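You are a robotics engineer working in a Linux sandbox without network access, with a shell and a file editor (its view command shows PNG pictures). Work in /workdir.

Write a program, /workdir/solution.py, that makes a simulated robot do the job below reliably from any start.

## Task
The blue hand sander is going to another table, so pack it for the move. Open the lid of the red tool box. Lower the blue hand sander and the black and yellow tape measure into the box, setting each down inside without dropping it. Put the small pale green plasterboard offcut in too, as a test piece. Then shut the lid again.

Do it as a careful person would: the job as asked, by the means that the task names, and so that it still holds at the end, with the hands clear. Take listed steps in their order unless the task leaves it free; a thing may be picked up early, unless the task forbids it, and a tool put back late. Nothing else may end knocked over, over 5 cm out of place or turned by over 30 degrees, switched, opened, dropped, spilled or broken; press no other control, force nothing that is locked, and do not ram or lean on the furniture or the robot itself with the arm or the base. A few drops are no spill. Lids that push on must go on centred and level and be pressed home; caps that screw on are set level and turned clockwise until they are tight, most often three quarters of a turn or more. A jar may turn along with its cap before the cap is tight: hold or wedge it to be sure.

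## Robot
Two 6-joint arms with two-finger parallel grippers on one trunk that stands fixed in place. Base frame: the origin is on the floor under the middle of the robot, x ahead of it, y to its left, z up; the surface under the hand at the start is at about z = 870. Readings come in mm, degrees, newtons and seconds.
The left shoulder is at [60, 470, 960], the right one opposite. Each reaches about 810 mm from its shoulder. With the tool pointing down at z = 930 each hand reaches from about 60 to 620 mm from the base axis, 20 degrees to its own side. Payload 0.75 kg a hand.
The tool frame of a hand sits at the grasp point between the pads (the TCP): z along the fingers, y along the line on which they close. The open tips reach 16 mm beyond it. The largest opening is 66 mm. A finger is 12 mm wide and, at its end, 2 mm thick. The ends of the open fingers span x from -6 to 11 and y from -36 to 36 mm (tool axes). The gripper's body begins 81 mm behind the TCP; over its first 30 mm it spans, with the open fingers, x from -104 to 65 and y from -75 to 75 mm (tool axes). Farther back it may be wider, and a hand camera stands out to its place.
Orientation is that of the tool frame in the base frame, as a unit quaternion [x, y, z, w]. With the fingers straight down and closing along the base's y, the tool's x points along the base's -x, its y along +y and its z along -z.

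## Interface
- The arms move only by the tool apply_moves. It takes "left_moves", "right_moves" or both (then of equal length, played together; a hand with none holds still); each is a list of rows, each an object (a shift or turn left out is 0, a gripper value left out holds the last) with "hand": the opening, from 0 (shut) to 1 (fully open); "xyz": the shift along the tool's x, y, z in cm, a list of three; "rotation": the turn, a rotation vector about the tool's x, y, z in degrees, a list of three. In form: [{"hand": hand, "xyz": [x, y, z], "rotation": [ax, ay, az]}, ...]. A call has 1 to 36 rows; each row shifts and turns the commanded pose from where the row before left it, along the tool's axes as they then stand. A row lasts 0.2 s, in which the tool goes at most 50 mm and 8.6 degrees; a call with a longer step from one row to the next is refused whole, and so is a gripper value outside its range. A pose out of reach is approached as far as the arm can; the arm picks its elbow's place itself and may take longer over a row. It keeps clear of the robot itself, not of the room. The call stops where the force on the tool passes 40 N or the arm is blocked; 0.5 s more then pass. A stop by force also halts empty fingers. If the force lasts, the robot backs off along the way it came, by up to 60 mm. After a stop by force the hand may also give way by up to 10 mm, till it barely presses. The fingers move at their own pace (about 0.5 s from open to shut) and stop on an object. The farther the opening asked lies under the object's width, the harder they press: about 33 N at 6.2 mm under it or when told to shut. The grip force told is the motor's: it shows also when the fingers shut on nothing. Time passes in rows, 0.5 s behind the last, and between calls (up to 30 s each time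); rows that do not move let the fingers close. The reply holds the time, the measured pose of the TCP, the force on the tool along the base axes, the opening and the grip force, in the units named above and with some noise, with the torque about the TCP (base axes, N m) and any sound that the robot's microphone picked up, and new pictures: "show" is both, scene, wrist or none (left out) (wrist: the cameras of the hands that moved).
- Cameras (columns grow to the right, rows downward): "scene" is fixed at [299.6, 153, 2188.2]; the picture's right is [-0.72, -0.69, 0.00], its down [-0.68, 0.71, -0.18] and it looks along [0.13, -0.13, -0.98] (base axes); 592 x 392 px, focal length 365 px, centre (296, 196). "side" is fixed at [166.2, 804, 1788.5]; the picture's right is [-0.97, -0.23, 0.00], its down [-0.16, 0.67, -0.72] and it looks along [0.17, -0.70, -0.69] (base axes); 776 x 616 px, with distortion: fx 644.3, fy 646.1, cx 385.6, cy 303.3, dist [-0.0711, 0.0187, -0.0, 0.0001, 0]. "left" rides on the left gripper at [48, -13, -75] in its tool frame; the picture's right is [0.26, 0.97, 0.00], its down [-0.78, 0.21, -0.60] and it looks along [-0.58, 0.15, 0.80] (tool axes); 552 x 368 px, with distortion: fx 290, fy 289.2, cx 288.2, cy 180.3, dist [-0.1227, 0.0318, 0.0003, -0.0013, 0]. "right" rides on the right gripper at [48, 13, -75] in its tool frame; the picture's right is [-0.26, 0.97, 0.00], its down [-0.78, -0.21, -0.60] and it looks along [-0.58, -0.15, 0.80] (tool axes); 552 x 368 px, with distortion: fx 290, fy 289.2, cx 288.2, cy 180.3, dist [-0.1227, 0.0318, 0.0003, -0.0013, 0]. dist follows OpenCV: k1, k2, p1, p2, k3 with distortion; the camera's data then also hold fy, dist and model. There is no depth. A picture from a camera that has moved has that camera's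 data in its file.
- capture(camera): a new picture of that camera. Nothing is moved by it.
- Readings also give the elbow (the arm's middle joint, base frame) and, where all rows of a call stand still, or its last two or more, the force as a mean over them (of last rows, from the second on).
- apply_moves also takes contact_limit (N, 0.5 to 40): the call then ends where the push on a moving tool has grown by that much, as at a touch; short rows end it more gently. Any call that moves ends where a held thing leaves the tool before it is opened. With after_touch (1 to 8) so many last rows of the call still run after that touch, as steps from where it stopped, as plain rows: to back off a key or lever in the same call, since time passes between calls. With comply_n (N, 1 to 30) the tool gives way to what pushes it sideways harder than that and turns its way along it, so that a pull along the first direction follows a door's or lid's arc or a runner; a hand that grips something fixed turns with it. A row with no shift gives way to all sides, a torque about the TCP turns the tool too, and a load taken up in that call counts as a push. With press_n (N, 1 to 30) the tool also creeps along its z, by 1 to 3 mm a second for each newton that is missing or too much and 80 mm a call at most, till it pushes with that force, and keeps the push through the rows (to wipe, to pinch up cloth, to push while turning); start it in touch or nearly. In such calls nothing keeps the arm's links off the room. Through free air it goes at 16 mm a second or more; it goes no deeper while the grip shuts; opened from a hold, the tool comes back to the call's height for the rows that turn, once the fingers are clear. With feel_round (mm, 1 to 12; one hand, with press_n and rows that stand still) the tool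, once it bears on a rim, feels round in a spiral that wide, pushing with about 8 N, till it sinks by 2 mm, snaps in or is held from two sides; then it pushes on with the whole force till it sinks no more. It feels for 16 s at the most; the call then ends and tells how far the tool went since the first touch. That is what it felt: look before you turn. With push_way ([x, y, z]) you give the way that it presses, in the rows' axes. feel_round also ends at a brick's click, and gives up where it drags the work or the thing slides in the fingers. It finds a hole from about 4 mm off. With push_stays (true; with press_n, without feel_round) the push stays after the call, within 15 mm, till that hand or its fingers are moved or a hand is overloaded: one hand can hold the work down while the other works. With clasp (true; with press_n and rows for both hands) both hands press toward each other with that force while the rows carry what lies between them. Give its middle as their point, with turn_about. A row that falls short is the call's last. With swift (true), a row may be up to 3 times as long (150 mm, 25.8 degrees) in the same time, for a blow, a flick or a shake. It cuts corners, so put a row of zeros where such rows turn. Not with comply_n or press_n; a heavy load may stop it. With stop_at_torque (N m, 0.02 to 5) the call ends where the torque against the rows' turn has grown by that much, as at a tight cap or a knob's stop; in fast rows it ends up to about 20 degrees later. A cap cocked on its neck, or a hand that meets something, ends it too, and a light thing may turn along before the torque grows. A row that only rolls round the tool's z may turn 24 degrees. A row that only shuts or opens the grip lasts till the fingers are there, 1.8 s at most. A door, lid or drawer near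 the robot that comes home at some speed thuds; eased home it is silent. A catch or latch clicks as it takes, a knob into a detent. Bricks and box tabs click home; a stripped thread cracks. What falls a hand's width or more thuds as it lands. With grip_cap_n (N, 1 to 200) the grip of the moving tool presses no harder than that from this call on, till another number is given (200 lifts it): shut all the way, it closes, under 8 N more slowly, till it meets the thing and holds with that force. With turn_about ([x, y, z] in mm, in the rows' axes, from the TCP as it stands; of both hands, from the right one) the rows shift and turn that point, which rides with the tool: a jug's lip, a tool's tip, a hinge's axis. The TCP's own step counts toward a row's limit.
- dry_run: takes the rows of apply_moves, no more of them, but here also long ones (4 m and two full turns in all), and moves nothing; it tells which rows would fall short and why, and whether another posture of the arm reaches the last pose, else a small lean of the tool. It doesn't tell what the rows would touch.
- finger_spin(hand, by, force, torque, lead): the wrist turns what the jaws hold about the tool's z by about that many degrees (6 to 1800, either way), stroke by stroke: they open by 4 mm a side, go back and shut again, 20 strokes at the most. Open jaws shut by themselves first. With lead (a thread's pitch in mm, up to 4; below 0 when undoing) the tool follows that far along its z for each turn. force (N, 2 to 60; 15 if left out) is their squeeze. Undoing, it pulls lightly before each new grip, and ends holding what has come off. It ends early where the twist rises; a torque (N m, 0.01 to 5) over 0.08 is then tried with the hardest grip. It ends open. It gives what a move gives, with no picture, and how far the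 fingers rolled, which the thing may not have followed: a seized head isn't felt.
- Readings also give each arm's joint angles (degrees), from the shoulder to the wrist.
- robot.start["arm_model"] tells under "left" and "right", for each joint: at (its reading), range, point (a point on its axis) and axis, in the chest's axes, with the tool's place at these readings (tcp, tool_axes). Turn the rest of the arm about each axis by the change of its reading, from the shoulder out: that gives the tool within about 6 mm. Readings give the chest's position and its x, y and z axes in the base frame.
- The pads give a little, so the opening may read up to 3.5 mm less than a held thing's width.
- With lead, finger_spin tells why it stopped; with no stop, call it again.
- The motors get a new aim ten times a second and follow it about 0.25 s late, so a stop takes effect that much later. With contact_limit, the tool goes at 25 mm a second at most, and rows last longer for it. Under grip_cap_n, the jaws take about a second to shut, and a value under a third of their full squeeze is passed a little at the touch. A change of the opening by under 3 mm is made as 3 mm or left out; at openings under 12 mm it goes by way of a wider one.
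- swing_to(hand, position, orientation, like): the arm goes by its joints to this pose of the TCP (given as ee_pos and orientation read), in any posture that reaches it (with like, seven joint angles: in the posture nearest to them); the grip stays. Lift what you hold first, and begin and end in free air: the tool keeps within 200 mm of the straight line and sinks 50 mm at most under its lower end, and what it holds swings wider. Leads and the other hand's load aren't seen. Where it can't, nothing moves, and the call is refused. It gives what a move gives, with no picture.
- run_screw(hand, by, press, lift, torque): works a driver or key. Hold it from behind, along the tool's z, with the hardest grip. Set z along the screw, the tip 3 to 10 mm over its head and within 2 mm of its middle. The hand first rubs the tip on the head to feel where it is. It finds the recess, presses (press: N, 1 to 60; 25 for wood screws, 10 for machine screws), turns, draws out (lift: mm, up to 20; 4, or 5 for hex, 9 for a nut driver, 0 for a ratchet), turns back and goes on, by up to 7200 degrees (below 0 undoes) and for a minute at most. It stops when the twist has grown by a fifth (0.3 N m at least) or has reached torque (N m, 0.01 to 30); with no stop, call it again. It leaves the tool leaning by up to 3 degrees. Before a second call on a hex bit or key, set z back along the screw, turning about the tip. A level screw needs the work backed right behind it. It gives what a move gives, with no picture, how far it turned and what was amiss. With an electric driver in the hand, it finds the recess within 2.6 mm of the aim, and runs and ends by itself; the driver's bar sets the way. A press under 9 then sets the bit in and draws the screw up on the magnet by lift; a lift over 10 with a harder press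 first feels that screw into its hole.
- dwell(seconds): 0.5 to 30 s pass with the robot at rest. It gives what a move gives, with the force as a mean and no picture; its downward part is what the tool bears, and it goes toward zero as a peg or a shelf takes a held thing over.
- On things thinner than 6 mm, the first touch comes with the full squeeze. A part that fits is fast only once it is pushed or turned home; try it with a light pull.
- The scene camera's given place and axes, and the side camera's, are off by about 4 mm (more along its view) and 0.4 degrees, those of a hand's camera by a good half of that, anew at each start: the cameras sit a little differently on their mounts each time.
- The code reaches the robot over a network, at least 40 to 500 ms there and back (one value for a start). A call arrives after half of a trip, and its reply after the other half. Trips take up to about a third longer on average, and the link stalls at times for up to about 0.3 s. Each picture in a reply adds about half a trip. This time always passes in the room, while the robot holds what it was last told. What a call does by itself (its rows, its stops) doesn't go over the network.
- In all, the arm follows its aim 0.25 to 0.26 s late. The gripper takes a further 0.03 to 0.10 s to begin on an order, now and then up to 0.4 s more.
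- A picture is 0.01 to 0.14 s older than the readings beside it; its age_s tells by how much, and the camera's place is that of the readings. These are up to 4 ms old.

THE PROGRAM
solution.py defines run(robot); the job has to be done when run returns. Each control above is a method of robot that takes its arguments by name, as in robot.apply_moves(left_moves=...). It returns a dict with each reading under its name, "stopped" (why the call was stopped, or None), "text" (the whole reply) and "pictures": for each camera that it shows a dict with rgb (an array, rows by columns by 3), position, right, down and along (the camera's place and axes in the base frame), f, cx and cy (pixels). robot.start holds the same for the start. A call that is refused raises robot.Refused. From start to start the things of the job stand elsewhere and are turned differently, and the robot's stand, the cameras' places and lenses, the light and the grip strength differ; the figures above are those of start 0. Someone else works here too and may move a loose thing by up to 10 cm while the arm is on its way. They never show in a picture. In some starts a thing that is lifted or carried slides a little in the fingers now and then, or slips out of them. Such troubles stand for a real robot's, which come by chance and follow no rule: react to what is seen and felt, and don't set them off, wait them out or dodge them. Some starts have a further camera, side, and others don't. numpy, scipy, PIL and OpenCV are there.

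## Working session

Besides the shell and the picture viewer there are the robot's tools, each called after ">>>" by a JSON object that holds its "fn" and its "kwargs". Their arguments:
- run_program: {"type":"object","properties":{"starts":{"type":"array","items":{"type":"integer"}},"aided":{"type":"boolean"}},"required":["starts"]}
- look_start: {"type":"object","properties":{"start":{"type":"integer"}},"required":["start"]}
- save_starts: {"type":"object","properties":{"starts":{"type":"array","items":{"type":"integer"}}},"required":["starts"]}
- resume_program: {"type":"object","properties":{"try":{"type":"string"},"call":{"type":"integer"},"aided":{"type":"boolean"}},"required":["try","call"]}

Start 0 reads:
clock: 0.0
left_ee_pos: [300.2, 469.8, 1157.9]
left_orientation: [-0.001, 1.0, 0.001, -0.004]
left_wrist_force: [-0.1, 0.1, 0.5]
left_ft_torque: [0.0, -0.05, 0.03]
left_finger_gap: 66.0
left_gripper_force: 0.1
left_joint angles: [0.1, -19.2, 0.0, 90.8, -0.1, 108.9, 0.1]
left_elbow: [16.9, 470.1, 1263.1]
right_ee_pos: [300.4, -469.7, 1158.3]
right_orientation: [0.002, 1.0, 0.001, -0.003]
right_wrist_force: [-0.1, -0.1, -0.3]
right_ft_torque: [-0.01, 0.0, -0.03]
right_finger_gap: 66.0
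right_gripper_force: 0.1
right_joint angles: [0.0, -19.3, 0.0, 90.8, 0.1, 108.8, 0.1]
right_elbow: [16.8, -470.1, 1263.0]
chest position: [-0.1, 0.1, 959.9]
chest axes: [[1.0, 0.0, 0.0], [0.0, 1.0, 0.0], [0.0, 0.0, 1.0]]
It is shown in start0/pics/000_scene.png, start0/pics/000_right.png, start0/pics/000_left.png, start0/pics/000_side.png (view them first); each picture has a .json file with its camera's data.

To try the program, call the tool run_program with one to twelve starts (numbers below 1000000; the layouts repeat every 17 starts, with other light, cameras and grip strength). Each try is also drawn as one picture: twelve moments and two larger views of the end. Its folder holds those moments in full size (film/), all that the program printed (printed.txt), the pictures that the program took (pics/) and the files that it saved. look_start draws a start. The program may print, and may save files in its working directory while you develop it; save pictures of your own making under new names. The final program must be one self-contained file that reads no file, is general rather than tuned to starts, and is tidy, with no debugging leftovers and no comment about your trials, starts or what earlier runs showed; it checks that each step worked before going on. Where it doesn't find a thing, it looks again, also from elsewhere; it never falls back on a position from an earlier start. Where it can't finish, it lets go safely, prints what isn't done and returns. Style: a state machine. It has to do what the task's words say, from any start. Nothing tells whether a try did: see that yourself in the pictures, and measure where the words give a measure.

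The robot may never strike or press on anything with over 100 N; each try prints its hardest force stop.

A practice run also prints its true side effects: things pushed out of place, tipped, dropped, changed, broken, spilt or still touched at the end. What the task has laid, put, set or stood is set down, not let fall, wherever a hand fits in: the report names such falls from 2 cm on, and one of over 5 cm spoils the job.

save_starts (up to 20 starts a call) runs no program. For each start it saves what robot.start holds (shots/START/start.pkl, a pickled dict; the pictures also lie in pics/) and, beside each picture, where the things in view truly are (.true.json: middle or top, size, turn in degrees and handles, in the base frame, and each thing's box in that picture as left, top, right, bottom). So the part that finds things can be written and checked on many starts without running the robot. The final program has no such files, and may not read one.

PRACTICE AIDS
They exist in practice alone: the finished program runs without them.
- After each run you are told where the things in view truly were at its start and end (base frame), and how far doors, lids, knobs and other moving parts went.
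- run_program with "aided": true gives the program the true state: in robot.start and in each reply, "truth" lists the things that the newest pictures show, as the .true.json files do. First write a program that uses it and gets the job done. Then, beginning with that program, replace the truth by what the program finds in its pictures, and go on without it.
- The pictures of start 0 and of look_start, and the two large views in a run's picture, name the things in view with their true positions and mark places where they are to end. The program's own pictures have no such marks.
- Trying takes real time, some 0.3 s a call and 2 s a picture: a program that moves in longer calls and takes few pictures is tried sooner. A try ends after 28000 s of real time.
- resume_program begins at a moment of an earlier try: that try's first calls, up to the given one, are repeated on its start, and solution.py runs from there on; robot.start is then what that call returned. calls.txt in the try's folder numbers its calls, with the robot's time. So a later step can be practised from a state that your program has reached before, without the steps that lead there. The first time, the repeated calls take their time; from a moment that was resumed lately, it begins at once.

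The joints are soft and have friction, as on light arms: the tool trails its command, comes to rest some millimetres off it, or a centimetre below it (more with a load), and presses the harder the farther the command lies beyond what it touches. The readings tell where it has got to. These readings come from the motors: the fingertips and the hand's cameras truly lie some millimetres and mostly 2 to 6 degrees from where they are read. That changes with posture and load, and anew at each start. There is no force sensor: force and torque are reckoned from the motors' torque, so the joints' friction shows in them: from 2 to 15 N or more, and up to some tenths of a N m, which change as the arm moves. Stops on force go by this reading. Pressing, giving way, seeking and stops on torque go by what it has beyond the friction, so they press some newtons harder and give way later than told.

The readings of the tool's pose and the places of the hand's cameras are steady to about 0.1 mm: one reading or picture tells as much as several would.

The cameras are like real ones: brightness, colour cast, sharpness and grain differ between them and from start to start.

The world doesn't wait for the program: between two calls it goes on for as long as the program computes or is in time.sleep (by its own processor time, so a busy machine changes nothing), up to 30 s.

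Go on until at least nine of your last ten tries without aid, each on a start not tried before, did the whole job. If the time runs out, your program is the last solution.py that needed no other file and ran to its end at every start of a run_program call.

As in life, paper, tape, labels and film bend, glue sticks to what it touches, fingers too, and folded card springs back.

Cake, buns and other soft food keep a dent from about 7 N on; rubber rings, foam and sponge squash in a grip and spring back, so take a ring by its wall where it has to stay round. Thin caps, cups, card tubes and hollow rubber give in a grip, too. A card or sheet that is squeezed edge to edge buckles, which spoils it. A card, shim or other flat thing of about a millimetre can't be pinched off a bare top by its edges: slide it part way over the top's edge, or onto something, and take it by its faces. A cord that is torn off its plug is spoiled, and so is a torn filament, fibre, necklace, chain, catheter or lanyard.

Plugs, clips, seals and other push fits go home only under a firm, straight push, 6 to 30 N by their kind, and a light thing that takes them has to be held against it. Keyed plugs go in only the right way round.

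```bash
cd /workdir; ls -laR . | head -50; for f in start0/pics/*.json; do echo $f; cat $f; echo; done; nproc; free -g; python3 -V; pip list 2>/dev/null
```

```text
.:
total 16
drwxr-xr-x  4 agent agent 4096 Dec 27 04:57 .
drwxr-xr-x 22 root  root  4096 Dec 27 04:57 ..
drwxr-xr-x  2 agent agent 4096 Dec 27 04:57 pics
drwxr-xr-x  3 agent agent 4096 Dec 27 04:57 start0

./pics:
total 8
drwxr-xr-x 2 agent agent 4096 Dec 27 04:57 .
drwxr-xr-x 4 agent agent 4096 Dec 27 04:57 ..

./start0:
total 12
drwxr-xr-x 3 agent agent 4096 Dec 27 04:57 .
drwxr-xr-x 4 agent agent 4096 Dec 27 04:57 ..
drwxr-xr-x 2 agent agent 4096 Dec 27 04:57 pics

./start0/pics:
total 1424
drwxr-xr-x 2 agent agent   4096 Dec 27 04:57 .
drwxr-xr-x 3 agent agent   4096 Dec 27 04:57 ..
-rw-r--r-- 1 agent agent    271 Jan  1  1970 000_left.json
-rw-r--r-- 1 agent agent 264687 Jan  1  1970 000_left.png
-rw-r--r-- 1 agent agent    276 Jan  1  1970 000_right.json
-rw-r--r-- 1 agent agent 277806 Jan  1  1970 000_right.png
-rw-r--r-- 1 agent agent    197 Jan  1  1970 000_scene.json
-rw-r--r-- 1 agent agent 286278 Jan  1  1970 000_scene.png
-rw-r--r-- 1 agent agent    273 Jan  1  1970 000_side.json
-rw-r--r-- 1 agent agent 599367 Jan  1  1970 000_side.png
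start0/pics/000_left.json
{"position": [253.2, 456.3, 1232.7], "right": [-0.259, 0.9659, 0.0039], "down": [0.78, 0.2069, 0.5905], "along": [0.5696, 0.1559, -0.807], "f": 290.0, "cx": 288.2, "cy": 180.3, "fy": 289.2, "dist": [-0.1227, 0.0318, 0.0003, -0.0013, 0], "model": "radial", "age_s": 0.083}
start0/pics/000_right.json
{"position": [254.5, -457.9, 1233.2], "right": [0.2576, 0.9663, 0.0002], "down": [0.7791, -0.2078, 0.5916], "along": [0.5716, -0.1522, -0.8062], "f": 290.0, "cx": 288.2, "cy": 180.3, "fy": 289.2, "dist": [-0.1227, 0.0318, 0.0003, -0.0013, 0], "model": "radial", "age_s": 0.08}
start0/pics/000_scene.json
{"position": [299.6, 153.0, 2188.2], "right": [-0.7207, -0.6932, 0.0], "down": [-0.6814, 0.7084, -0.1839], "along": [0.1275, -0.1326, -0.9829], "f": 364.9, "cx": 296.0, "cy": 196.0, "age_s": 0.085}
start0/pics/000_side.json
{"position": [166.2, 804.0, 1788.5], "right": [-0.9722, -0.2341, 0.0], "down": [-0.1614, 0.6701, -0.7245], "along": [0.1696, -0.7044, -0.6892], "f": 644.3, "cx": 385.6, "cy": 303.3, "fy": 646.1, "dist": [-0.0711, 0.0187, -0.0, 0.0001, 0], "model": "radial", "age_s": 0.091}
2
               total        used        free      shared  buff/cache   available
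Mem:               3           0           3           0           0           3
Swap:              0           0           0
Python 3.13.15
```

View /workdir/start0/pics/000_scene.png

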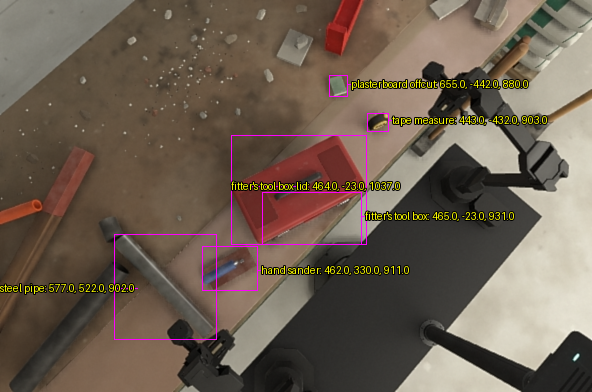

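View /workdir/start0/pics/000_side.png

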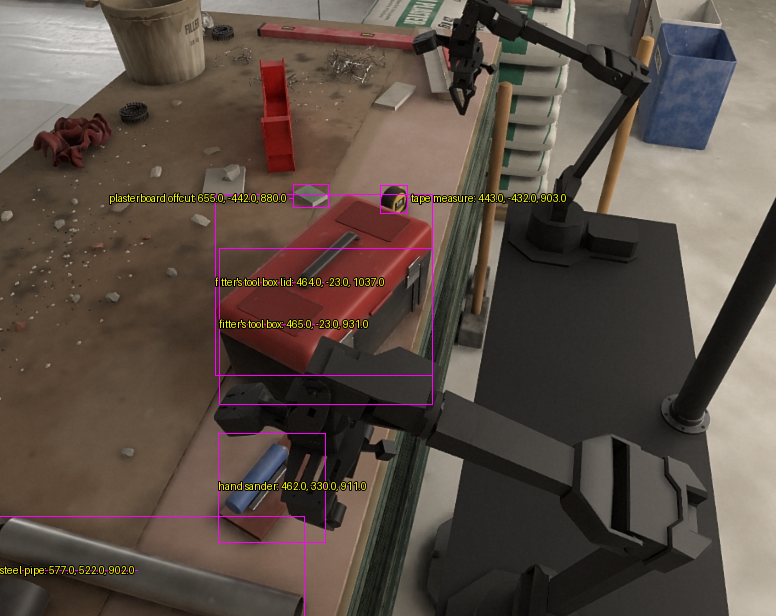

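View /workdir/start0/pics/000_left.png

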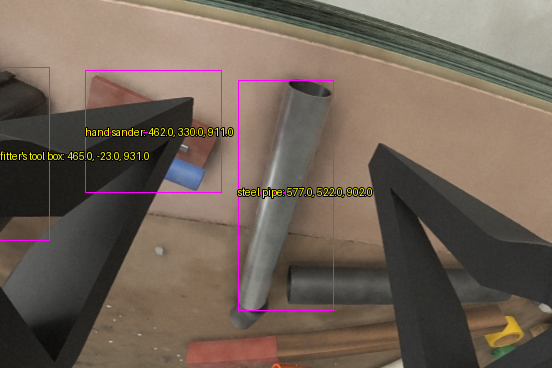

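View /workdir/start0/pics/000_right.png

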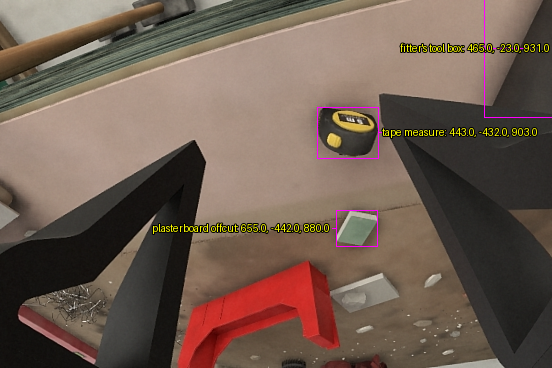

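>>> {"fn": "save_starts", "kwargs": {"starts": [0,1,2,3,4,5,6,7,8,9,10,11,12,13,14,15,16]}}

```text
shots/0: start.pkl, pics/000_scene.true.json, pics/000_right.true.json, pics/000_left.true.json, pics/000_side.true.json
shots/1: start.pkl, pics/000_scene.true.json, pics/000_right.true.json, pics/000_left.true.json, pics/000_side.true.json
shots/2: start.pkl, pics/000_scene.true.json, pics/000_right.true.json, pics/000_left.true.json, pics/000_side.true.json
shots/3: start.pkl, pics/000_scene.true.json, pics/000_right.true.json, pics/000_left.true.json, pics/000_side.true.json
shots/4: start.pkl, pics/000_scene.true.json, pics/000_right.true.json, pics/000_left.true.json, pics/000_side.true.json
shots/5: start.pkl, pics/000_scene.true.json, pics/000_right.true.json, pics/000_left.true.json, pics/000_side.true.json
shots/6: start.pkl, pics/000_scene.true.json, pics/000_right.true.json, pics/000_left.true.json, pics/000_side.true.json
shots/7: start.pkl, pics/000_scene.true.json, pics/000_right.true.json, pics/000_left.true.json, pics/000_side.true.json
shots/8: start.pkl, pics/000_scene.true.json, pics/000_right.true.json, pics/000_left.true.json, pics/000_side.true.json
shots/9: start.pkl, pics/000_scene.true.json, pics/000_right.true.json, pics/000_left.true.json, pics/000_side.true.json
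shots/10: start.pkl, pics/000_scene.true.json, pics/000_right.true.json, pics/000_left.true.json, pics/000_side.true.json
shots/11: start.pkl, pics/000_scene.true.json, pics/000_right.true.json, pics/000_left.true.json, pics/000_side.true.json
shots/12: start.pkl, pics/000_scene.true.json, pics/000_right.true.json, pics/000_left.true.json, pics/000_side.true.json
shots/13: start.pkl, pics/000_scene.true.json, pics/000_right.true.json, pics/000_left.true.json, pics/000_side.true.json
shots/14: start.pkl, pics/000_scene.true.json, pics/000_right.true.json, pics/000_left.true.json, pics/000_side.true.json
shots/15: start.pkl, pics/000_scene.true.json, pics/000_right.true.json, pics/000_left.true.json, pics/000_side.true.json
shots/16: start.pkl, pics/000_scene.true.json, pics/000_right.true.json, pics/000_left.true.json, pics/000_side.true.json
```

```bash
cd /workdir; ls shots/0 shots/0/pics; for f in shots/0/pics/*.true.json; do echo $f; cat $f; echo; done; python3 -c "
import pickle, pprint, numpy as np
np.set_printoptions(threshold=10)
s=pickle.load(open('shots/0/start.pkl','rb'))
for k,v in s.items():
    if k=='pictures':
        for c,p in v.items(): print(c,{a:(b if a!='rgb' else b.shape) for a,b in p.items()})
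    else: print(k, v)
import scipy, cv2, PIL; print(np.__version__, scipy.__version__, cv2.__version__, PIL.__version__)
"; python3 -c "import matplotlib; print(matplotlib.__version__)"; python3 -c "import sklearn"; python3 -c "import torch"; which gcc g++
```

```text
shots/0:
pics
start.pkl

shots/0/pics:
000_left.json
000_left.png
000_left.true.json
000_right.json
000_right.png
000_right.true.json
000_scene.json
000_scene.png
000_scene.true.json
000_side.json
000_side.png
000_side.true.json
shots/0/pics/000_left.true.json
{"time_s": 0.0, "things": [{"name": "fitter's tool box lid", "centre": [464.0, -23.0, 1037.0], "handles": [[364.0, 11.0, 1000.0]], "moves": "turns", "axis": [0.32, 0.95, 0.0], "pivot": [565.0, -57.0, 994.0], "now": -0.0, "shut_open": [0.0, 105.0]}, {"name": "hand sander", "centre": [462.0, 330.0, 911.0], "size": [171.0, 80.0, 83.0], "yaw": -107.0, "tilt": 0, "foot_top_z": [870.0, 953.0], "handles": [[470.0, 357.0, 938.0]], "box": [85, 70, 221, 192]}, {"name": "fitter's tool box", "centre": [465.0, -23.0, 931.0], "size": [400.0, 208.0, 123.0], "yaw": -109.0, "tilt": 0, "foot_top_z": [870.0, 993.0], "box": [-6, 67, 49, 240]}, {"name": "tape measure", "centre": [443.0, -432.0, 903.0], "size": [72.0, 32.0, 67.0], "yaw": -113.0, "tilt": 1, "foot_top_z": [870.0, 937.0]}, {"name": "plasterboard offcut", "centre": [655.0, -442.0, 880.0], "size": [70.0, 50.0, 12.0], "yaw": -29.0, "tilt": 0, "foot_top_z": [874.0, 886.0]}, {"name": "steel pipe", "centre": [577.0, 522.0, 902.0], "size": [58.0, 446.0, 64.0], "yaw": -90.0, "tilt": 0, "foot_top_z": [870.0, 934.0], "box": [238, 80, 333, 310]}]}
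shots/0/pics/000_right.true.json
{"time_s": 0.0, "things": [{"name": "fitter's tool box lid", "centre": [464.0, -23.0, 1037.0], "handles": [[364.0, 11.0, 1000.0]], "moves": "turns", "axis": [0.32, 0.95, 0.0], "pivot": [565.0, -57.0, 994.0], "now": -0.0, "shut_open": [0.0, 105.0]}, {"name": "hand sander", "centre": [462.0, 330.0, 911.0], "size": [171.0, 80.0, 83.0], "yaw": -107.0, "tilt": 0, "foot_top_z": [870.0, 953.0], "handles": [[470.0, 357.0, 938.0]]}, {"name": "fitter's tool box", "centre": [465.0, -23.0, 931.0], "size": [400.0, 208.0, 123.0], "yaw": -109.0, "tilt": 0, "foot_top_z": [870.0, 993.0], "box": [484, -17, 579, 117]}, {"name": "tape measure", "centre": [443.0, -432.0, 903.0], "size": [72.0, 32.0, 67.0], "yaw": -113.0, "tilt": 1, "foot_top_z": [870.0, 937.0], "box": [317, 107, 378, 158]}, {"name": "plasterboard offcut", "centre": [655.0, -442.0, 880.0], "size": [70.0, 50.0, 12.0], "yaw": -29.0, "tilt": 0, "foot_top_z": [874.0, 886.0], "box": [336, 210, 377, 246]}, {"name": "steel pipe", "centre": [577.0, 522.0, 902.0], "size": [58.0, 446.0, 64.0], "yaw": -90.0, "tilt": 0, "foot_top_z": [870.0, 934.0]}]}
shots/0/pics/000_scene.true.json
{"time_s": 0.0, "things": [{"name": "fitter's tool box lid", "centre": [464.0, -23.0, 1037.0], "handles": [[364.0, 11.0, 1000.0]], "moves": "turns", "axis": [0.32, 0.95, 0.0], "pivot": [565.0, -57.0, 994.0], "now": -0.0, "shut_open": [0.0, 105.0], "box": [231, 135, 366, 244]}, {"name": "hand sander", "centre": [462.0, 330.0, 911.0], "size": [171.0, 80.0, 83.0], "yaw": -107.0, "tilt": 0, "foot_top_z": [870.0, 953.0], "handles": [[470.0, 357.0, 938.0]], "box": [202, 246, 257, 290]}, {"name": "fitter's tool box", "centre": [465.0, -23.0, 931.0], "size": [400.0, 208.0, 123.0], "yaw": -109.0, "tilt": 0, "foot_top_z": [870.0, 993.0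], "box": [262, 192, 361, 244]}, {"name": "tape measure", "centre": [443.0, -432.0, 903.0], "size": [72.0, 32.0, 67.0], "yaw": -113.0, "tilt": 1, "foot_top_z": [870.0, 937.0], "box": [367, 113, 388, 131]}, {"name": "plasterboard offcut", "centre": [655.0, -442.0, 880.0], "size": [70.0, 50.0, 12.0], "yaw": -29.0, "tilt": 0, "foot_top_z": [874.0, 886.0], "box": [329, 75, 347, 96]}, {"name": "steel pipe", "centre": [577.0, 522.0, 902.0], "size": [58.0, 446.0, 64.0], "yaw": -90.0, "tilt": 0, "foot_top_z": [870.0, 934.0], "box": [114, 234, 216, 339]}]}
shots/0/pics/000_side.true.json
{"time_s": 0.0, "things": [{"name": "fitter's tool box lid", "centre": [464.0, -23.0, 1037.0], "handles": [[364.0, 11.0, 1000.0]], "moves": "turns", "axis": [0.32, 0.95, 0.0], "pivot": [565.0, -57.0, 994.0], "now": -0.0, "shut_open": [0.0, 105.0], "box": [215, 194, 432, 375]}, {"name": "hand sander", "centre": [462.0, 330.0, 911.0], "size": [171.0, 80.0, 83.0], "yaw": -107.0, "tilt": 0, "foot_top_z": [870.0, 953.0], "handles": [[470.0, 357.0, 938.0]], "box": [218, 433, 325, 542]}, {"name": "fitter's tool box", "centre": [465.0, -23.0, 931.0], "size": [400.0, 208.0, 123.0], "yaw": -109.0, "tilt": 0, "foot_top_z": [870.0, 993.0], "box": [219, 248, 432, 404]}, {"name": "tape measure", "centre": [443.0, -432.0, 903.0], "size": [72.0, 32.0, 67.0], "yaw": -113.0, "tilt": 1, "foot_top_z": [870.0, 937.0], "box": [380, 185, 407, 213]}, {"name": "plasterboard offcut", "centre": [655.0, -442.0, 880.0], "size": [70.0, 50.0, 12.0], "yaw": -29.0, "tilt": 0, "foot_top_z": [874.0, 886.0], "box": [293, 184, 328, 207]}, {"name": "steel pipe", "centre": [577.0, 522.0, 902.0], "size": [58.0, 446.0, 64.0], "yaw": -90.0, "tilt": 0, "foot_top_z": [870.0, 934.0], "box": [-5, 516, 304, 626]}]}
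stopped None
text clock: 0.0
left_ee_pos: [300.2, 469.8, 1157.9]
left_orientation: [-0.001, 1.0, 0.001, -0.004]
left_wrist_force: [-0.1, 0.1, 0.5]
left_ft_torque: [0.0, -0.05, 0.03]
left_finger_gap: 66.0
left_gripper_force: 0.1
left_joint angles: [0.1, -19.2, 0.0, 90.8, -0.1, 108.9, 0.1]
left_elbow: [16.9, 470.1, 1263.1]
right_ee_pos: [300.4, -469.7, 1158.3]
right_orientation: [0.002, 1.0, 0.001, -0.003]
right_wrist_force: [-0.1, -0.1, -0.3]
right_ft_torque: [-0.01, 0.0, -0.03]
right_finger_gap: 66.0
right_gripper_force: 0.1
right_joint angles: [0.0, -19.3, 0.0, 90.8, 0.1, 108.8, 0.1]
right_elbow: [16.8, -470.1, 1263.0]
chest position: [-0.1, 0.1, 959.9]
chest axes: [[1.0, 0.0, 0.0], [0.0, 1.0, 0.0], [0.0, 0.0, 1.0]]
clock 0.0
left_ee_pos [300.2, 469.8, 1157.9]
left_orientation [-0.001, 1.0, 0.001, -0.004]
left_wrist_force [-0.1, 0.1, 0.5]
left_ft_torque [0.0, -0.05, 0.03]
left_finger_gap 66.0
left_gripper_force 0.1
left_joint angles [0.1, -19.2, 0.0, 90.8, -0.1, 108.9, 0.1]
left_elbow [16.9, 470.1, 1263.1]
right_ee_pos [300.4, -469.7, 1158.3]
right_orientation [0.002, 1.0, 0.001, -0.003]
right_wrist_force [-0.1, -0.1, -0.3]
right_ft_torque [-0.01, 0.0, -0.03]
right_finger_gap 66.0
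right_gripper_force 0.1
right_joint angles [0.0, -19.3, 0.0, 90.8, 0.1, 108.8, 0.1]
right_elbow [16.8, -470.1, 1263.0]
chest position [-0.1, 0.1, 959.9]
chest axes [[1.0, 0.0, 0.0], [0.0, 1.0, 0.0], [0.0, 0.0, 1.0]]
scene {'position': array([ 299.6,  153. , 2188.2]), 'right': array([-0.7207, -0.6932,  0.    ]), 'down': array([-0.6814,  0.7084, -0.1839]), 'along': array([ 0.1275, -0.1326, -0.9829]), 'f': 364.9, 'cx': 296.0, 'cy': 196.0, 'age_s': 0.085, 'rgb': (392, 592, 3)}
right {'position': array([ 254.5, -457.9, 1233.2]), 'right': array([2.576e-01, 9.663e-01, 2.000e-04]), 'down': array([ 0.7791, -0.2078,  0.5916]), 'along': array([ 0.5716, -0.1522, -0.8062]), 'f': 290.0, 'cx': 288.2, 'cy': 180.3, 'fy': 289.2, 'dist': array([-0.1227,  0.0318,  0.0003, -0.0013,  0.    ]), 'model': 'radial', 'age_s': 0.08, 'rgb': (368, 552, 3)}
left {'position': array([ 253.2,  456.3, 1232.7]), 'right': array([-0.259 ,  0.9659,  0.0039]), 'down': array([0.78  , 0.2069, 0.5905]), 'along': array([ 0.5696,  0.1559, -0.807 ]), 'f': 290.0, 'cx': 288.2, 'cy': 180.3, 'fy': 289.2, 'dist': array([-0.1227,  0.0318,  0.0003, -0.0013,  0.    ]), 'model': 'radial', 'age_s': 0.083, 'rgb': (368, 552, 3)}
side {'position': array([ 166.2,  804. , 1788.5]), 'right': array([-0.9722, -0.2341,  0.    ]), 'down': array([-0.1614,  0.6701, -0.7245]), 'along': array([ 0.1696, -0.7044, -0.6892]), 'f': 644.3, 'cx': 385.6, 'cy': 303.3, 'fy': 646.1, 'dist': array([-0.0711,  0.0187, -0.    ,  0.0001,  0.    ]), 'model': 'radial', 'age_s': 0.091, 'rgb': (616, 776, 3)}
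arm_model {'left': {'at': [0.1, -19.24, 0.0, 90.79, -0.1, 108.93, 0.14], 'range': [[-175.0, 175.0], [-104.0, 70.0], [0.0, 0.0], [2.0, 178.0], [-175.0, 175.0], [-105.0, 126.0], [-175.0, 175.0]], 'point': [[60.0, 470.0, -48.1], [60.0, 470.0, 0.0], [60.0, 470.0, 0.0], [17.4, 470.1, 302.9], [207.1, 469.7, 366.1], [302.0, 469.6, 397.8], [301.1, 469.7, 293.0]], 'axis': [[0.0, 0.0, -1.0], [0.0018, 1.0, 0.0], [0.0, 0.0, 0.0], [0.0018, 1.0, 0.0], [-0.9486, 0.0017, -0.3164], [0.0013, 1.0, 0.0017], [0.0084, -0.0017, 1.0]], 'slides': [False, False, False, False, False, False, False], 'tcp': [300.4, 469.9, 198.0], 'tool_axes': [[-1.0, -0.002, 0.0076], [-0.002, 1.0, 0.0017], [-0.0076, 0.0017, -1.0]]}, 'right': {'at': [-0.03, -19.28, 0.0, 90.78, 0.12, 108.84, 0.15], 'range': [[-175.0, 175.0], [-104.0, 70.0], [0.0, 0.0], [2.0, 178.0], [-175.0, 175.0], [-105.0, 126.0], [-175.0, 175.0]], 'point': [[60.0, -470.0, -48.0], [60.0, -470.0, 0.0], [60.0, -470.0, 0.0], [17.2, -470.0, 302.8], [206.8, -470.1, 366.3], [301.7, -470.1, 398.0], [301.0, -469.9, 293.3]], 'axis': [[0.0, 0.0, 1.0], [0.0005, 1.0, 0.0], [0.0, 0.0, 0.0], [0.0005, 1.0, 0.0], [0.9484, -0.0004, 0.3172], [-0.0002, 1.0, 0.0019], [-0.006, 0.0019, -1.0]], 'slides': [False, False, False, False, False, False, False], 'tcp': [300.6, -469.7, 198.3], 'tool_axes': [[-1.0, 0.0031, 0.0052], [0.0031, 1.0, 0.0019], [-0.0052, 0.0019, -1.0]]}}
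2.3.5 1.16.1 4.12.0 12.3.0Traceback (most recent call last):
  File "<string>", line 1, in <module>
    import matplotlib; print(matplotlib.__version__)
    ^^^^^^^^^^^^^^^^^
ModuleNotFoundError: No module named 'matplotlib'
Traceback (most recent call last):
  File "<string>", line 1, in <module>
    import sklearn
ModuleNotFoundError: No module named 'sklearn'
Traceback (most recent call last):
  File "<string>", line 1, in <module>
    import torch
ModuleNotFoundError: No module named 'torch'
which: no gcc in (/usr/local/sbin:/usr/local/bin:/usr/sbin:/usr/bin:/sbin:/bin)
which: no g++ in (/usr/local/sbin:/usr/local/bin:/usr/sbin:/usr/bin:/sbin:/bin)
```

```bash
cd /workdir; mkdir -p dev view; cat > dev/common.py <<'E'
import pickle, json, numpy as np, cv2, glob, os
def load(i):
    s=pickle.load(open(f'/workdir/shots/{i}/start.pkl','rb'))
    return s
def truth(i):
    t={}
    for f in sorted(glob.glob(f'/workdir/shots/{i}/pics/*.true.json')):
        for th in json.load(open(f))['things']:
            t.setdefault(th['name'],th)
    return t
def sheet(ims, cols, path, labels=None):
    h=max(i.shape[0] for i in ims); w=max(i.shape[1] for i in ims)
    rows=(len(ims)+cols-1)//cols
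    o=np.zeros((rows*h,cols*w,3),np.uint8)
    for k,i in enumerate(ims):
        r,c=divmod(k,cols)
        o[r*h:r*h+i.shape[0],c*w:c*w+i.shape[1]]=i
        if labels is not None: cv2.putText(o,str(labels[k]),(c*w+4,r*h+16),0,0.55,(255,255,0),2)
    cv2.imwrite(path,o[:,:,::-1])
E
python3 -c "
import sys; sys.path.insert(0,'dev')
from common import *
for i in range(17):
    s=load(i); t=truth(i)
    print('==',i, list(s['pictures']), s['left_ee_pos'], s['right_ee_pos'], s['chest position'], s['arm_model']['left']['point'][1], s['pictures']['scene']['position'], s['pictures']['scene']['f'], s['pictures']['scene']['rgb'].shape, s['pictures']['scene'].get('dist'))
    for n,th in t.items():
        print('   ',n,{k:v for k,v in th.items() if k not in('name','box','moves','now','tilt')})
"

```

```text
== 0 ['scene', 'right', 'left', 'side'] [300.2, 469.8, 1157.9] [300.4, -469.7, 1158.3] [-0.1, 0.1, 959.9] [60.0, 470.0, 0.0] [ 299.6  153.  2188.2] 364.9 (392, 592, 3) None
    fitter's tool box lid {'centre': [464.0, -23.0, 1037.0], 'handles': [[364.0, 11.0, 1000.0]], 'axis': [0.32, 0.95, 0.0], 'pivot': [565.0, -57.0, 994.0], 'shut_open': [0.0, 105.0]}
    hand sander {'centre': [462.0, 330.0, 911.0], 'size': [171.0, 80.0, 83.0], 'yaw': -107.0, 'foot_top_z': [870.0, 953.0], 'handles': [[470.0, 357.0, 938.0]]}
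    fitter's tool box {'centre': [465.0, -23.0, 931.0], 'size': [400.0, 208.0, 123.0], 'yaw': -109.0, 'foot_top_z': [870.0, 993.0]}
    tape measure {'centre': [443.0, -432.0, 903.0], 'size': [72.0, 32.0, 67.0], 'yaw': -113.0, 'foot_top_z': [870.0, 937.0]}
    plasterboard offcut {'centre': [655.0, -442.0, 880.0], 'size': [70.0, 50.0, 12.0], 'yaw': -29.0, 'foot_top_z': [874.0, 886.0]}
    steel pipe {'centre': [577.0, 522.0, 902.0], 'size': [58.0, 446.0, 64.0], 'yaw': -90.0, 'foot_top_z': [870.0, 934.0]}
== 1 ['scene', 'right', 'left', 'side'] [300.1, 469.9, 1158.4] [300.4, -469.9, 1158.5] [-0.0, 0.1, 960.0] [60.0, 470.0, 0.0] [ 257.1   75.4 2140.6] 481.7 (392, 592, 3) None
    fitter's tool box lid {'centre': [448.0, 41.0, 1037.0], 'handles': [[342.0, 31.0, 1000.0]], 'axis': [-0.09, 1.0, 0.0], 'pivot': [555.0, 50.0, 994.0], 'shut_open': [0.0, 105.0]}
    hand sander {'centre': [462.0, 420.0, 911.0], 'size': [171.0, 80.0, 83.0], 'yaw': 142.0, 'foot_top_z': [870.0, 953.0], 'handles': [[485.0, 402.0, 938.0]]}
    fitter's tool box {'centre': [449.0, 41.0, 931.0], 'size': [400.0, 208.0, 123.0], 'yaw': -85.0, 'foot_top_z': [870.0, 993.0]}
    tape measure {'centre': [538.0, -342.0, 903.0], 'size': [72.0, 32.0, 67.0], 'yaw': 75.0, 'foot_top_z': [870.0, 937.0]}
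    plasterboard offcut {'centre': [643.0, -345.0, 880.0], 'size': [70.0, 50.0, 12.0], 'yaw': -106.0, 'foot_top_z': [874.0, 886.0]}
    steel pipe {'centre': [527.0, 572.0, 902.0], 'size': [58.0, 446.0, 64.0], 'yaw': -90.0, 'foot_top_z': [870.0, 934.0]}
== 2 ['scene', 'right', 'left', 'side'] [300.2, 469.6, 1158.4] [300.8, -470.0, 1158.1] [-0.2, 0.0, 959.9] [60.0, 470.0, 0.0] [ 197.6   52.6 2148. ] 483.9 (392, 592, 3) None
    fitter's tool box lid {'centre': [418.0, -46.0, 1037.0], 'handles': [[312.0, -44.0, 1000.0]], 'axis': [0.02, 1.0, 0.0], 'pivot': [525.0, -48.0, 994.0], 'shut_open': [0.0, 105.0]}
    hand sander {'centre': [390.0, 271.0, 911.0], 'size': [171.0, 80.0, 83.0], 'yaw': 173.0, 'foot_top_z': [870.0, 953.0], 'handles': [[418.0, 267.0, 938.0]]}
    fitter's tool box {'centre': [419.0, -46.0, 931.0], 'size': [400.0, 208.0, 123.0], 'yaw': -91.0, 'foot_top_z': [870.0, 993.0]}
    tape measure {'centre': [502.0, -336.0, 903.0], 'size': [72.0, 32.0, 67.0], 'yaw': 57.0, 'foot_top_z': [870.0, 937.0]}
    plasterboard offcut {'centre': [617.0, -373.0, 880.0], 'size': [70.0, 50.0, 12.0], 'yaw': 143.0, 'foot_top_z': [874.0, 886.0]}
    steel pipe {'centre': [527.0, 522.0, 902.0], 'size': [58.0, 446.0, 64.0], 'yaw': -90.0, 'foot_top_z': [870.0, 934.0]}
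== 3 ['scene', 'right', 'left', 'side'] [300.3, 470.4, 1158.2] [300.8, -469.8, 1158.5] [0.1, -0.1, 960.1] [60.0, 470.0, 0.0] [ 547.9  -43.1 2137.2] 361.8 (392, 592, 3) None
    fitter's tool box lid {'centre': [419.0, 10.0, 1037.0], 'handles': [[314.0, -5.0, 1000.0]], 'axis': [-0.14, 0.99, 0.0], 'pivot': [525.0, 24.0, 994.0], 'shut_open': [0.0, 105.0]}
    hand sander {'centre': [449.0, 328.0, 911.0], 'size': [171.0, 80.0, 83.0], 'yaw': -174.0, 'foot_top_z': [870.0, 953.0], 'handles': [[477.0, 331.0, 938.0]]}
    fitter's tool box {'centre': [420.0, 10.0, 931.0], 'size': [400.0, 208.0, 123.0], 'yaw': -82.0, 'foot_top_z': [870.0, 993.0]}
    tape measure {'centre': [335.0, -369.0, 903.0], 'size': [72.0, 32.0, 67.0], 'yaw': -72.0, 'foot_top_z': [870.0, 937.0]}
    plasterboard offcut {'centre': [672.0, -339.0, 880.0], 'size': [70.0, 50.0, 12.0], 'yaw': -68.0, 'foot_top_z': [874.0, 886.0]}
    steel pipe {'centre': [527.0, 522.0, 902.0], 'size': [58.0, 446.0, 64.0], 'yaw': -90.0, 'foot_top_z': [870.0, 934.0]}
== 4 ['scene', 'right', 'left', 'side'] [300.2, 470.2, 1157.7] [300.5, -470.5, 1158.8] [0.0, -0.0, 959.9] [60.0, 470.0, 0.0] [ 206.2   54.7 2100.7] 445.2 (392, 592, 3) None
    fitter's tool box lid {'centre': [411.0, -89.0, 1037.0], 'handles': [[305.0, -96.0, 1000.0]], 'axis': [-0.06, 1.0, 0.0], 'pivot': [518.0, -83.0, 994.0], 'shut_open': [0.0, 105.0]}
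    hand sander {'centre': [391.0, 343.0, 911.0], 'size': [171.0, 80.0, 83.0], 'yaw': -21.0, 'foot_top_z': [870.0, 953.0], 'handles': [[365.0, 354.0, 938.0]]}
    fitter's tool box {'centre': [412.0, -89.0, 931.0], 'size': [400.0, 208.0, 123.0], 'yaw': -87.0, 'foot_top_z': [870.0, 993.0]}
    tape measure {'centre': [383.0, -456.0, 903.0], 'size': [72.0, 32.0, 67.0], 'yaw': -154.0, 'foot_top_z': [870.0, 937.0]}
    plasterboard offcut {'centre': [624.0, -307.0, 880.0], 'size': [70.0, 50.0, 12.0], 'yaw': -107.0, 'foot_top_z': [874.0, 886.0]}
    steel pipe {'centre': [527.0, 472.0, 902.0], 'size': [58.0, 446.0, 64.0], 'yaw': -90.0, 'foot_top_z': [870.0, 934.0]}
== 5 ['scene', 'right', 'left', 'side'] [300.5, 470.4, 1157.8] [300.6, -470.1, 1158.3] [0.1, 0.2, 959.9] [60.0, 470.0, 0.0] [  59.5 -129.8 2037.3] 522.0 (392, 592, 3) None
    fitter's tool box lid {'centre': [438.0, -90.0, 1037.0], 'handles': [[334.0, -110.0, 1000.0]], 'axis': [-0.18, 0.98, 0.0], 'pivot': [543.0, -71.0, 994.0], 'shut_open': [0.0, 105.0]}
    hand sander {'centre': [417.0, 277.0, 911.0], 'size': [171.0, 80.0, 83.0], 'yaw': 139.0, 'foot_top_z': [870.0, 953.0], 'handles': [[439.0, 258.0, 938.0]]}
    fitter's tool box {'centre': [439.0, -90.0, 931.0], 'size': [400.0, 208.0, 123.0], 'yaw': -79.0, 'foot_top_z': [870.0, 993.0]}
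    tape measure {'centre': [542.0, -366.0, 903.0], 'size': [72.0, 32.0, 67.0], 'yaw': -41.0, 'foot_top_z': [870.0, 937.0]}
    plasterboard offcut {'centre': [665.0, -301.0, 880.0], 'size': [70.0, 50.0, 12.0], 'yaw': 2.0, 'foot_top_z': [874.0, 886.0]}
    steel pipe {'centre': [527.0, 472.0, 902.0], 'size': [58.0, 446.0, 64.0], 'yaw': -90.0, 'foot_top_z': [870.0, 934.0]}
== 6 ['scene', 'right', 'left', 'side'] [300.3, 470.1, 1158.3] [300.6, -469.7, 1158.1] [0.1, -0.0, 960.0] [60.0, 470.0, 0.0] [ 563.7  -42.6 2104.4] 538.5 (392, 592, 3) None
    fitter's tool box lid {'centre': [469.0, -70.0, 1037.0], 'handles': [[363.0, -70.0, 1000.0]], 'axis': [0.0, 1.0, 0.0], 'pivot': [576.0, -70.0, 994.0], 'shut_open': [0.0, 105.0]}
    hand sander {'centre': [442.0, 225.0, 911.0], 'size': [171.0, 80.0, 83.0], 'yaw': -16.0, 'foot_top_z': [870.0, 953.0], 'handles': [[415.0, 233.0, 938.0]]}
    fitter's tool box {'centre': [470.0, -70.0, 931.0], 'size': [400.0, 208.0, 123.0], 'yaw': -90.0, 'foot_top_z': [870.0, 993.0]}
    tape measure {'centre': [442.0, -454.0, 903.0], 'size': [72.0, 32.0, 67.0], 'yaw': -83.0, 'foot_top_z': [870.0, 937.0]}
    plasterboard offcut {'centre': [639.0, -328.0, 880.0], 'size': [70.0, 50.0, 12.0], 'yaw': -7.0, 'foot_top_z': [874.0, 886.0]}
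    steel pipe {'centre': [527.0, 472.0, 902.0], 'size': [58.0, 446.0, 64.0], 'yaw': -90.0, 'foot_top_z': [870.0, 934.0]}
== 7 ['scene', 'right', 'left', 'side'] [300.4, 469.8, 1157.3] [300.3, -470.2, 1158.5] [0.1, -0.1, 960.0] [60.0, 470.0, 0.0] [ 230.6 -235.6 2206.3] 519.8 (392, 592, 3) None
    fitter's tool box lid {'centre': [372.0, -100.0, 1037.0], 'handles': [[266.0, -101.0, 1000.0]], 'axis': [-0.01, 1.0, 0.0], 'pivot': [479.0, -99.0, 994.0], 'shut_open': [0.0, 105.0]}
    hand sander {'centre': [359.0, 277.0, 911.0], 'size': [171.0, 80.0, 83.0], 'yaw': 45.0, 'foot_top_z': [870.0, 953.0], 'handles': [[338.0, 256.0, 938.0]]}
    fitter's tool box {'centre': [373.0, -100.0, 931.0], 'size': [400.0, 208.0, 123.0], 'yaw': -89.0, 'foot_top_z': [870.0, 993.0]}
    tape measure {'centre': [293.0, -348.0, 903.0], 'size': [72.0, 32.0, 67.0], 'yaw': 26.0, 'foot_top_z': [870.0, 937.0]}
    plasterboard offcut {'centre': [650.0, -468.0, 880.0], 'size': [70.0, 50.0, 12.0], 'yaw': 27.0, 'foot_top_z': [874.0, 886.0]}
    steel pipe {'centre': [477.0, 472.0, 902.0], 'size': [58.0, 446.0, 64.0], 'yaw': -90.0, 'foot_top_z': [870.0, 934.0]}
== 8 ['scene', 'right', 'left', 'side'] [300.7, 469.9, 1157.8] [300.5, -470.1, 1158.6] [0.0, -0.1, 960.0] [60.0, 470.0, 0.0] [ 490.8  -53.1 2165.3] 319.1 (392, 592, 3) None
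    fitter's tool box lid {'centre': [401.0, -1.0, 1037.0], 'handles': [[296.0, -18.0, 1000.0]], 'axis': [-0.16, 0.99, 0.0], 'pivot': [507.0, 16.0, 994.0], 'shut_open': [0.0, 105.0]}
    hand sander {'centre': [395.0, 401.0, 911.0], 'size': [171.0, 80.0, 83.0], 'yaw': -62.0, 'foot_top_z': [870.0, 953.0], 'handles': [[381.0, 427.0, 938.0]]}
    fitter's tool box {'centre': [402.0, -1.0, 931.0], 'size': [400.0, 208.0, 123.0], 'yaw': -81.0, 'foot_top_z': [870.0, 993.0]}
    tape measure {'centre': [493.0, -399.0, 903.0], 'size': [72.0, 32.0, 67.0], 'yaw': -18.0, 'foot_top_z': [870.0, 937.0]}
    plasterboard offcut {'centre': [654.0, -355.0, 880.0], 'size': [70.0, 50.0, 12.0], 'yaw': -46.0, 'foot_top_z': [874.0, 886.0]}
    steel pipe {'centre': [527.0, 572.0, 902.0], 'size': [58.0, 446.0, 64.0], 'yaw': -90.0, 'foot_top_z': [870.0, 934.0]}
== 9 ['scene', 'right', 'left', 'side'] [300.3, 469.5, 1157.8] [300.8, -470.2, 1158.3] [0.1, -0.0, 959.9] [60.0, 470.0, 0.0] [  33.   217.  2054.4] 445.0 (392, 592, 3) None
    fitter's tool box lid {'centre': [370.0, -119.0, 1037.0], 'handles': [[267.0, -92.0, 1000.0]], 'axis': [0.25, 0.97, 0.0], 'pivot': [474.0, -145.0, 994.0], 'shut_open': [0.0, 105.0]}
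    hand sander {'centre': [388.0, 211.0, 911.0], 'size': [171.0, 80.0, 83.0], 'yaw': -172.0, 'foot_top_z': [870.0, 953.0], 'handles': [[416.0, 215.0, 938.0]]}
    fitter's tool box {'centre': [371.0, -119.0, 931.0], 'size': [400.0, 208.0, 123.0], 'yaw': -104.0, 'foot_top_z': [870.0, 993.0]}
    tape measure {'centre': [326.0, -495.0, 903.0], 'size': [72.0, 32.0, 67.0], 'yaw': -92.0, 'foot_top_z': [870.0, 937.0]}
    plasterboard offcut {'centre': [598.0, -311.0, 880.0], 'size': [70.0, 50.0, 12.0], 'yaw': 77.0, 'foot_top_z': [874.0, 886.0]}
    steel pipe {'centre': [477.0, 472.0, 902.0], 'size': [58.0, 446.0, 64.0], 'yaw': -90.0, 'foot_top_z': [870.0, 934.0]}
== 10 ['scene', 'right', 'left', 'side'] [299.8, 470.5, 1158.4] [300.5, -469.8, 1158.2] [0.1, 0.0, 959.9] [60.0, 470.0, 0.0] [ 263.1 -176.3 2185. ] 538.5 (392, 592, 3) None
    fitter's tool box lid {'centre': [437.0, -44.0, 1037.0], 'handles': [[333.0, -22.0, 1000.0]], 'axis': [0.2, 0.98, 0.0], 'pivot': [542.0, -65.0, 994.0], 'shut_open': [0.0, 105.0]}
    hand sander {'centre': [500.0, 284.0, 911.0], 'size': [171.0, 80.0, 83.0], 'yaw': -50.0, 'foot_top_z': [870.0, 953.0], 'handles': [[481.0, 306.0, 938.0]]}
    fitter's tool box {'centre': [438.0, -44.0, 931.0], 'size': [400.0, 208.0, 123.0], 'yaw': -102.0, 'foot_top_z': [870.0, 993.0]}
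    tape measure {'centre': [400.0, -341.0, 903.0], 'size': [72.0, 32.0, 67.0], 'yaw': 55.0, 'foot_top_z': [870.0, 937.0]}
    plasterboard offcut {'centre': [651.0, -441.0, 880.0], 'size': [70.0, 50.0, 12.0], 'yaw': 75.0, 'foot_top_z': [874.0, 886.0]}
    steel pipe {'centre': [577.0, 472.0, 902.0], 'size': [58.0, 446.0, 64.0], 'yaw': -90.0, 'foot_top_z': [870.0, 934.0]}
== 11 ['scene', 'right', 'left', 'side'] [300.0, 469.9, 1157.9] [300.3, -470.7, 1158.5] [0.1, -0.0, 959.9] [60.0, 470.0, 0.0] [ 447.5  227.3 2123.3] 478.0 (392, 592, 3) None
    fitter's tool box lid {'centre': [393.0, -76.0, 1037.0], 'handles': [[287.0, -74.0, 1000.0]], 'axis': [0.02, 1.0, 0.0], 'pivot': [500.0, -78.0, 994.0], 'shut_open': [0.0, 105.0]}
    hand sander {'centre': [454.0, 261.0, 911.0], 'size': [171.0, 80.0, 83.0], 'yaw': -109.0, 'foot_top_z': [870.0, 953.0], 'handles': [[464.0, 287.0, 938.0]]}
    fitter's tool box {'centre': [394.0, -76.0, 931.0], 'size': [400.0, 208.0, 123.0], 'yaw': -91.0, 'foot_top_z': [870.0, 993.0]}
    tape measure {'centre': [309.0, -413.0, 903.0], 'size': [72.0, 32.0, 67.0], 'yaw': 26.0, 'foot_top_z': [870.0, 937.0]}
    plasterboard offcut {'centre': [644.0, -341.0, 880.0], 'size': [70.0, 50.0, 12.0], 'yaw': -130.0, 'foot_top_z': [874.0, 886.0]}
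    steel pipe {'centre': [477.0, 472.0, 902.0], 'size': [58.0, 446.0, 64.0], 'yaw': -90.0, 'foot_top_z': [870.0, 934.0]}
== 12 ['scene', 'right', 'left', 'side'] [300.3, 469.6, 1157.9] [300.5, -469.6, 1158.3] [0.2, 0.1, 959.9] [60.0, 470.0, 0.0] [ 430.6    9.6 2100. ] 411.9 (392, 592, 3) None
    fitter's tool box lid {'centre': [415.0, 44.0, 1037.0], 'handles': [[310.0, 33.0, 1000.0]], 'axis': [-0.1, 0.99, 0.0], 'pivot': [521.0, 55.0, 994.0], 'shut_open': [0.0, 105.0]}
    hand sander {'centre': [475.0, 380.0, 911.0], 'size': [171.0, 80.0, 83.0], 'yaw': -119.0, 'foot_top_z': [870.0, 953.0], 'handles': [[489.0, 406.0, 938.0]]}
    fitter's tool box {'centre': [416.0, 44.0, 931.0], 'size': [400.0, 208.0, 123.0], 'yaw': -84.0, 'foot_top_z': [870.0, 993.0]}
    tape measure {'centre': [438.0, -367.0, 903.0], 'size': [72.0, 32.0, 67.0], 'yaw': -114.0, 'foot_top_z': [870.0, 937.0]}
    plasterboard offcut {'centre': [614.0, -282.0, 880.0], 'size': [70.0, 50.0, 12.0], 'yaw': -144.0, 'foot_top_z': [874.0, 886.0]}
    steel pipe {'centre': [527.0, 572.0, 902.0], 'size': [58.0, 446.0, 64.0], 'yaw': -90.0, 'foot_top_z': [870.0, 934.0]}
== 13 ['scene', 'right', 'left', 'side'] [300.4, 470.2, 1158.7] [300.5, -470.2, 1158.4] [-0.1, -0.2, 959.9] [60.0, 470.0, 0.0] [ 482.     6.7 2190.7] 538.5 (392, 592, 3) None
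    fitter's tool box lid {'centre': [361.0, -42.0, 1037.0], 'handles': [[256.0, -54.0, 1000.0]], 'axis': [-0.11, 0.99, 0.0], 'pivot': [467.0, -31.0, 994.0], 'shut_open': [0.0, 105.0]}
    hand sander {'centre': [433.0, 289.0, 911.0], 'size': [171.0, 80.0, 83.0], 'yaw': 38.0, 'foot_top_z': [870.0, 953.0], 'handles': [[410.0, 271.0, 938.0]]}
    fitter's tool box {'centre': [362.0, -42.0, 931.0], 'size': [400.0, 208.0, 123.0], 'yaw': -84.0, 'foot_top_z': [870.0, 993.0]}
    tape measure {'centre': [552.0, -418.0, 903.0], 'size': [72.0, 32.0, 67.0], 'yaw': -109.0, 'foot_top_z': [870.0, 937.0]}
    plasterboard offcut {'centre': [724.0, -358.0, 880.0], 'size': [70.0, 50.0, 12.0], 'yaw': 158.0, 'foot_top_z': [874.0, 886.0]}
    steel pipe {'centre': [527.0, 472.0, 902.0], 'size': [58.0, 446.0, 64.0], 'yaw': -90.0, 'foot_top_z': [870.0, 934.0]}
== 14 ['scene', 'right', 'left', 'side'] [300.4, 469.6, 1158.5] [300.2, -470.4, 1158.4] [-0.0, 0.1, 960.0] [60.0, 470.0, 0.0] [ 343.5 -251.7 2227.3] 430.0 (392, 592, 3) None
    fitter's tool box lid {'centre': [385.0, -16.0, 1037.0], 'handles': [[280.0, -2.0, 1000.0]], 'axis': [0.13, 0.99, 0.0], 'pivot': [491.0, -30.0, 994.0], 'shut_open': [0.0, 105.0]}
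    hand sander {'centre': [480.0, 327.0, 911.0], 'size': [171.0, 80.0, 83.0], 'yaw': -92.0, 'foot_top_z': [870.0, 953.0], 'handles': [[481.0, 355.0, 938.0]]}
    fitter's tool box {'centre': [386.0, -16.0, 931.0], 'size': [400.0, 208.0, 123.0], 'yaw': -97.0, 'foot_top_z': [870.0, 993.0]}
    tape measure {'centre': [501.0, -391.0, 903.0], 'size': [72.0, 32.0, 67.0], 'yaw': -118.0, 'foot_top_z': [870.0, 937.0]}
    plasterboard offcut {'centre': [665.0, -495.0, 880.0], 'size': [70.0, 50.0, 12.0], 'yaw': 116.0, 'foot_top_z': [874.0, 886.0]}
    steel pipe {'centre': [527.0, 472.0, 902.0], 'size': [58.0, 446.0, 64.0], 'yaw': -90.0, 'foot_top_z': [870.0, 934.0]}
== 15 ['scene', 'right', 'left', 'side'] [300.4, 470.5, 1157.8] [300.5, -470.5, 1158.5] [0.1, -0.1, 960.1] [60.0, 470.0, 0.0] [ 238.4  218.2 2097. ] 392.6 (392, 592, 3) None
    fitter's tool box lid {'centre': [379.0, 0.0, 1037.0], 'handles': [[275.0, 19.0, 1000.0]], 'axis': [0.18, 0.98, 0.0], 'pivot': [484.0, -19.0, 994.0], 'shut_open': [0.0, 105.0]}
    hand sander {'centre': [466.0, 328.0, 911.0], 'size': [171.0, 80.0, 83.0], 'yaw': 75.0, 'foot_top_z': [870.0, 953.0], 'handles': [[459.0, 301.0, 938.0]]}
    fitter's tool box {'centre': [380.0, 0.0, 931.0], 'size': [400.0, 208.0, 123.0], 'yaw': -101.0, 'foot_top_z': [870.0, 993.0]}
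    tape measure {'centre': [357.0, -301.0, 903.0], 'size': [72.0, 32.0, 67.0], 'yaw': -163.0, 'foot_top_z': [870.0, 937.0]}
    plasterboard offcut {'centre': [592.0, -334.0, 880.0], 'size': [70.0, 50.0, 12.0], 'yaw': -178.0, 'foot_top_z': [874.0, 886.0]}
    steel pipe {'centre': [527.0, 522.0, 902.0], 'size': [58.0, 446.0, 64.0], 'yaw': -90.0, 'foot_top_z': [870.0, 934.0]}
== 16 ['scene', 'right', 'left', 'side'] [300.1, 470.0, 1157.9] [300.3, -469.9, 1158.0] [0.1, 0.0, 960.0] [60.0, 470.0, 0.0] [ 205.4 -110.4 2198.1] 538.5 (392, 592, 3) None
    fitter's tool box lid {'centre': [464.0, -73.0, 1037.0], 'handles': [[358.0, -77.0, 1000.0]], 'axis': [-0.04, 1.0, 0.0], 'pivot': [571.0, -69.0, 994.0], 'shut_open': [0.0, 105.0]}
    hand sander {'centre': [503.0, 276.0, 911.0], 'size': [171.0, 80.0, 83.0], 'yaw': 17.0, 'foot_top_z': [870.0, 953.0], 'handles': [[476.0, 268.0, 938.0]]}
    fitter's tool box {'centre': [465.0, -73.0, 931.0], 'size': [400.0, 208.0, 123.0], 'yaw': -88.0, 'foot_top_z': [870.0, 993.0]}
    tape measure {'centre': [391.0, -465.0, 903.0], 'size': [72.0, 32.0, 67.0], 'yaw': 0.0, 'foot_top_z': [870.0, 937.0]}
    plasterboard offcut {'centre': [719.0, -457.0, 880.0], 'size': [70.0, 50.0, 12.0], 'yaw': -62.0, 'foot_top_z': [874.0, 886.0]}
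    steel pipe {'centre': [577.0, 422.0, 902.0], 'size': [58.0, 446.0, 64.0], 'yaw': -90.0, 'foot_top_z': [870.0, 934.0]}
```

```bash
cd /workdir; python3 -c "
import sys; sys.path.insert(0,'dev')
from common import *
ims=[load(i)['pictures']['scene']['rgb'] for i in range(17)]
sheet(ims[:9],3,'view/a.png',list(range(9)))
sheet(ims[9:],3,'view/b.png',list(range(9,17)))
"

```

```text
(no output)
```

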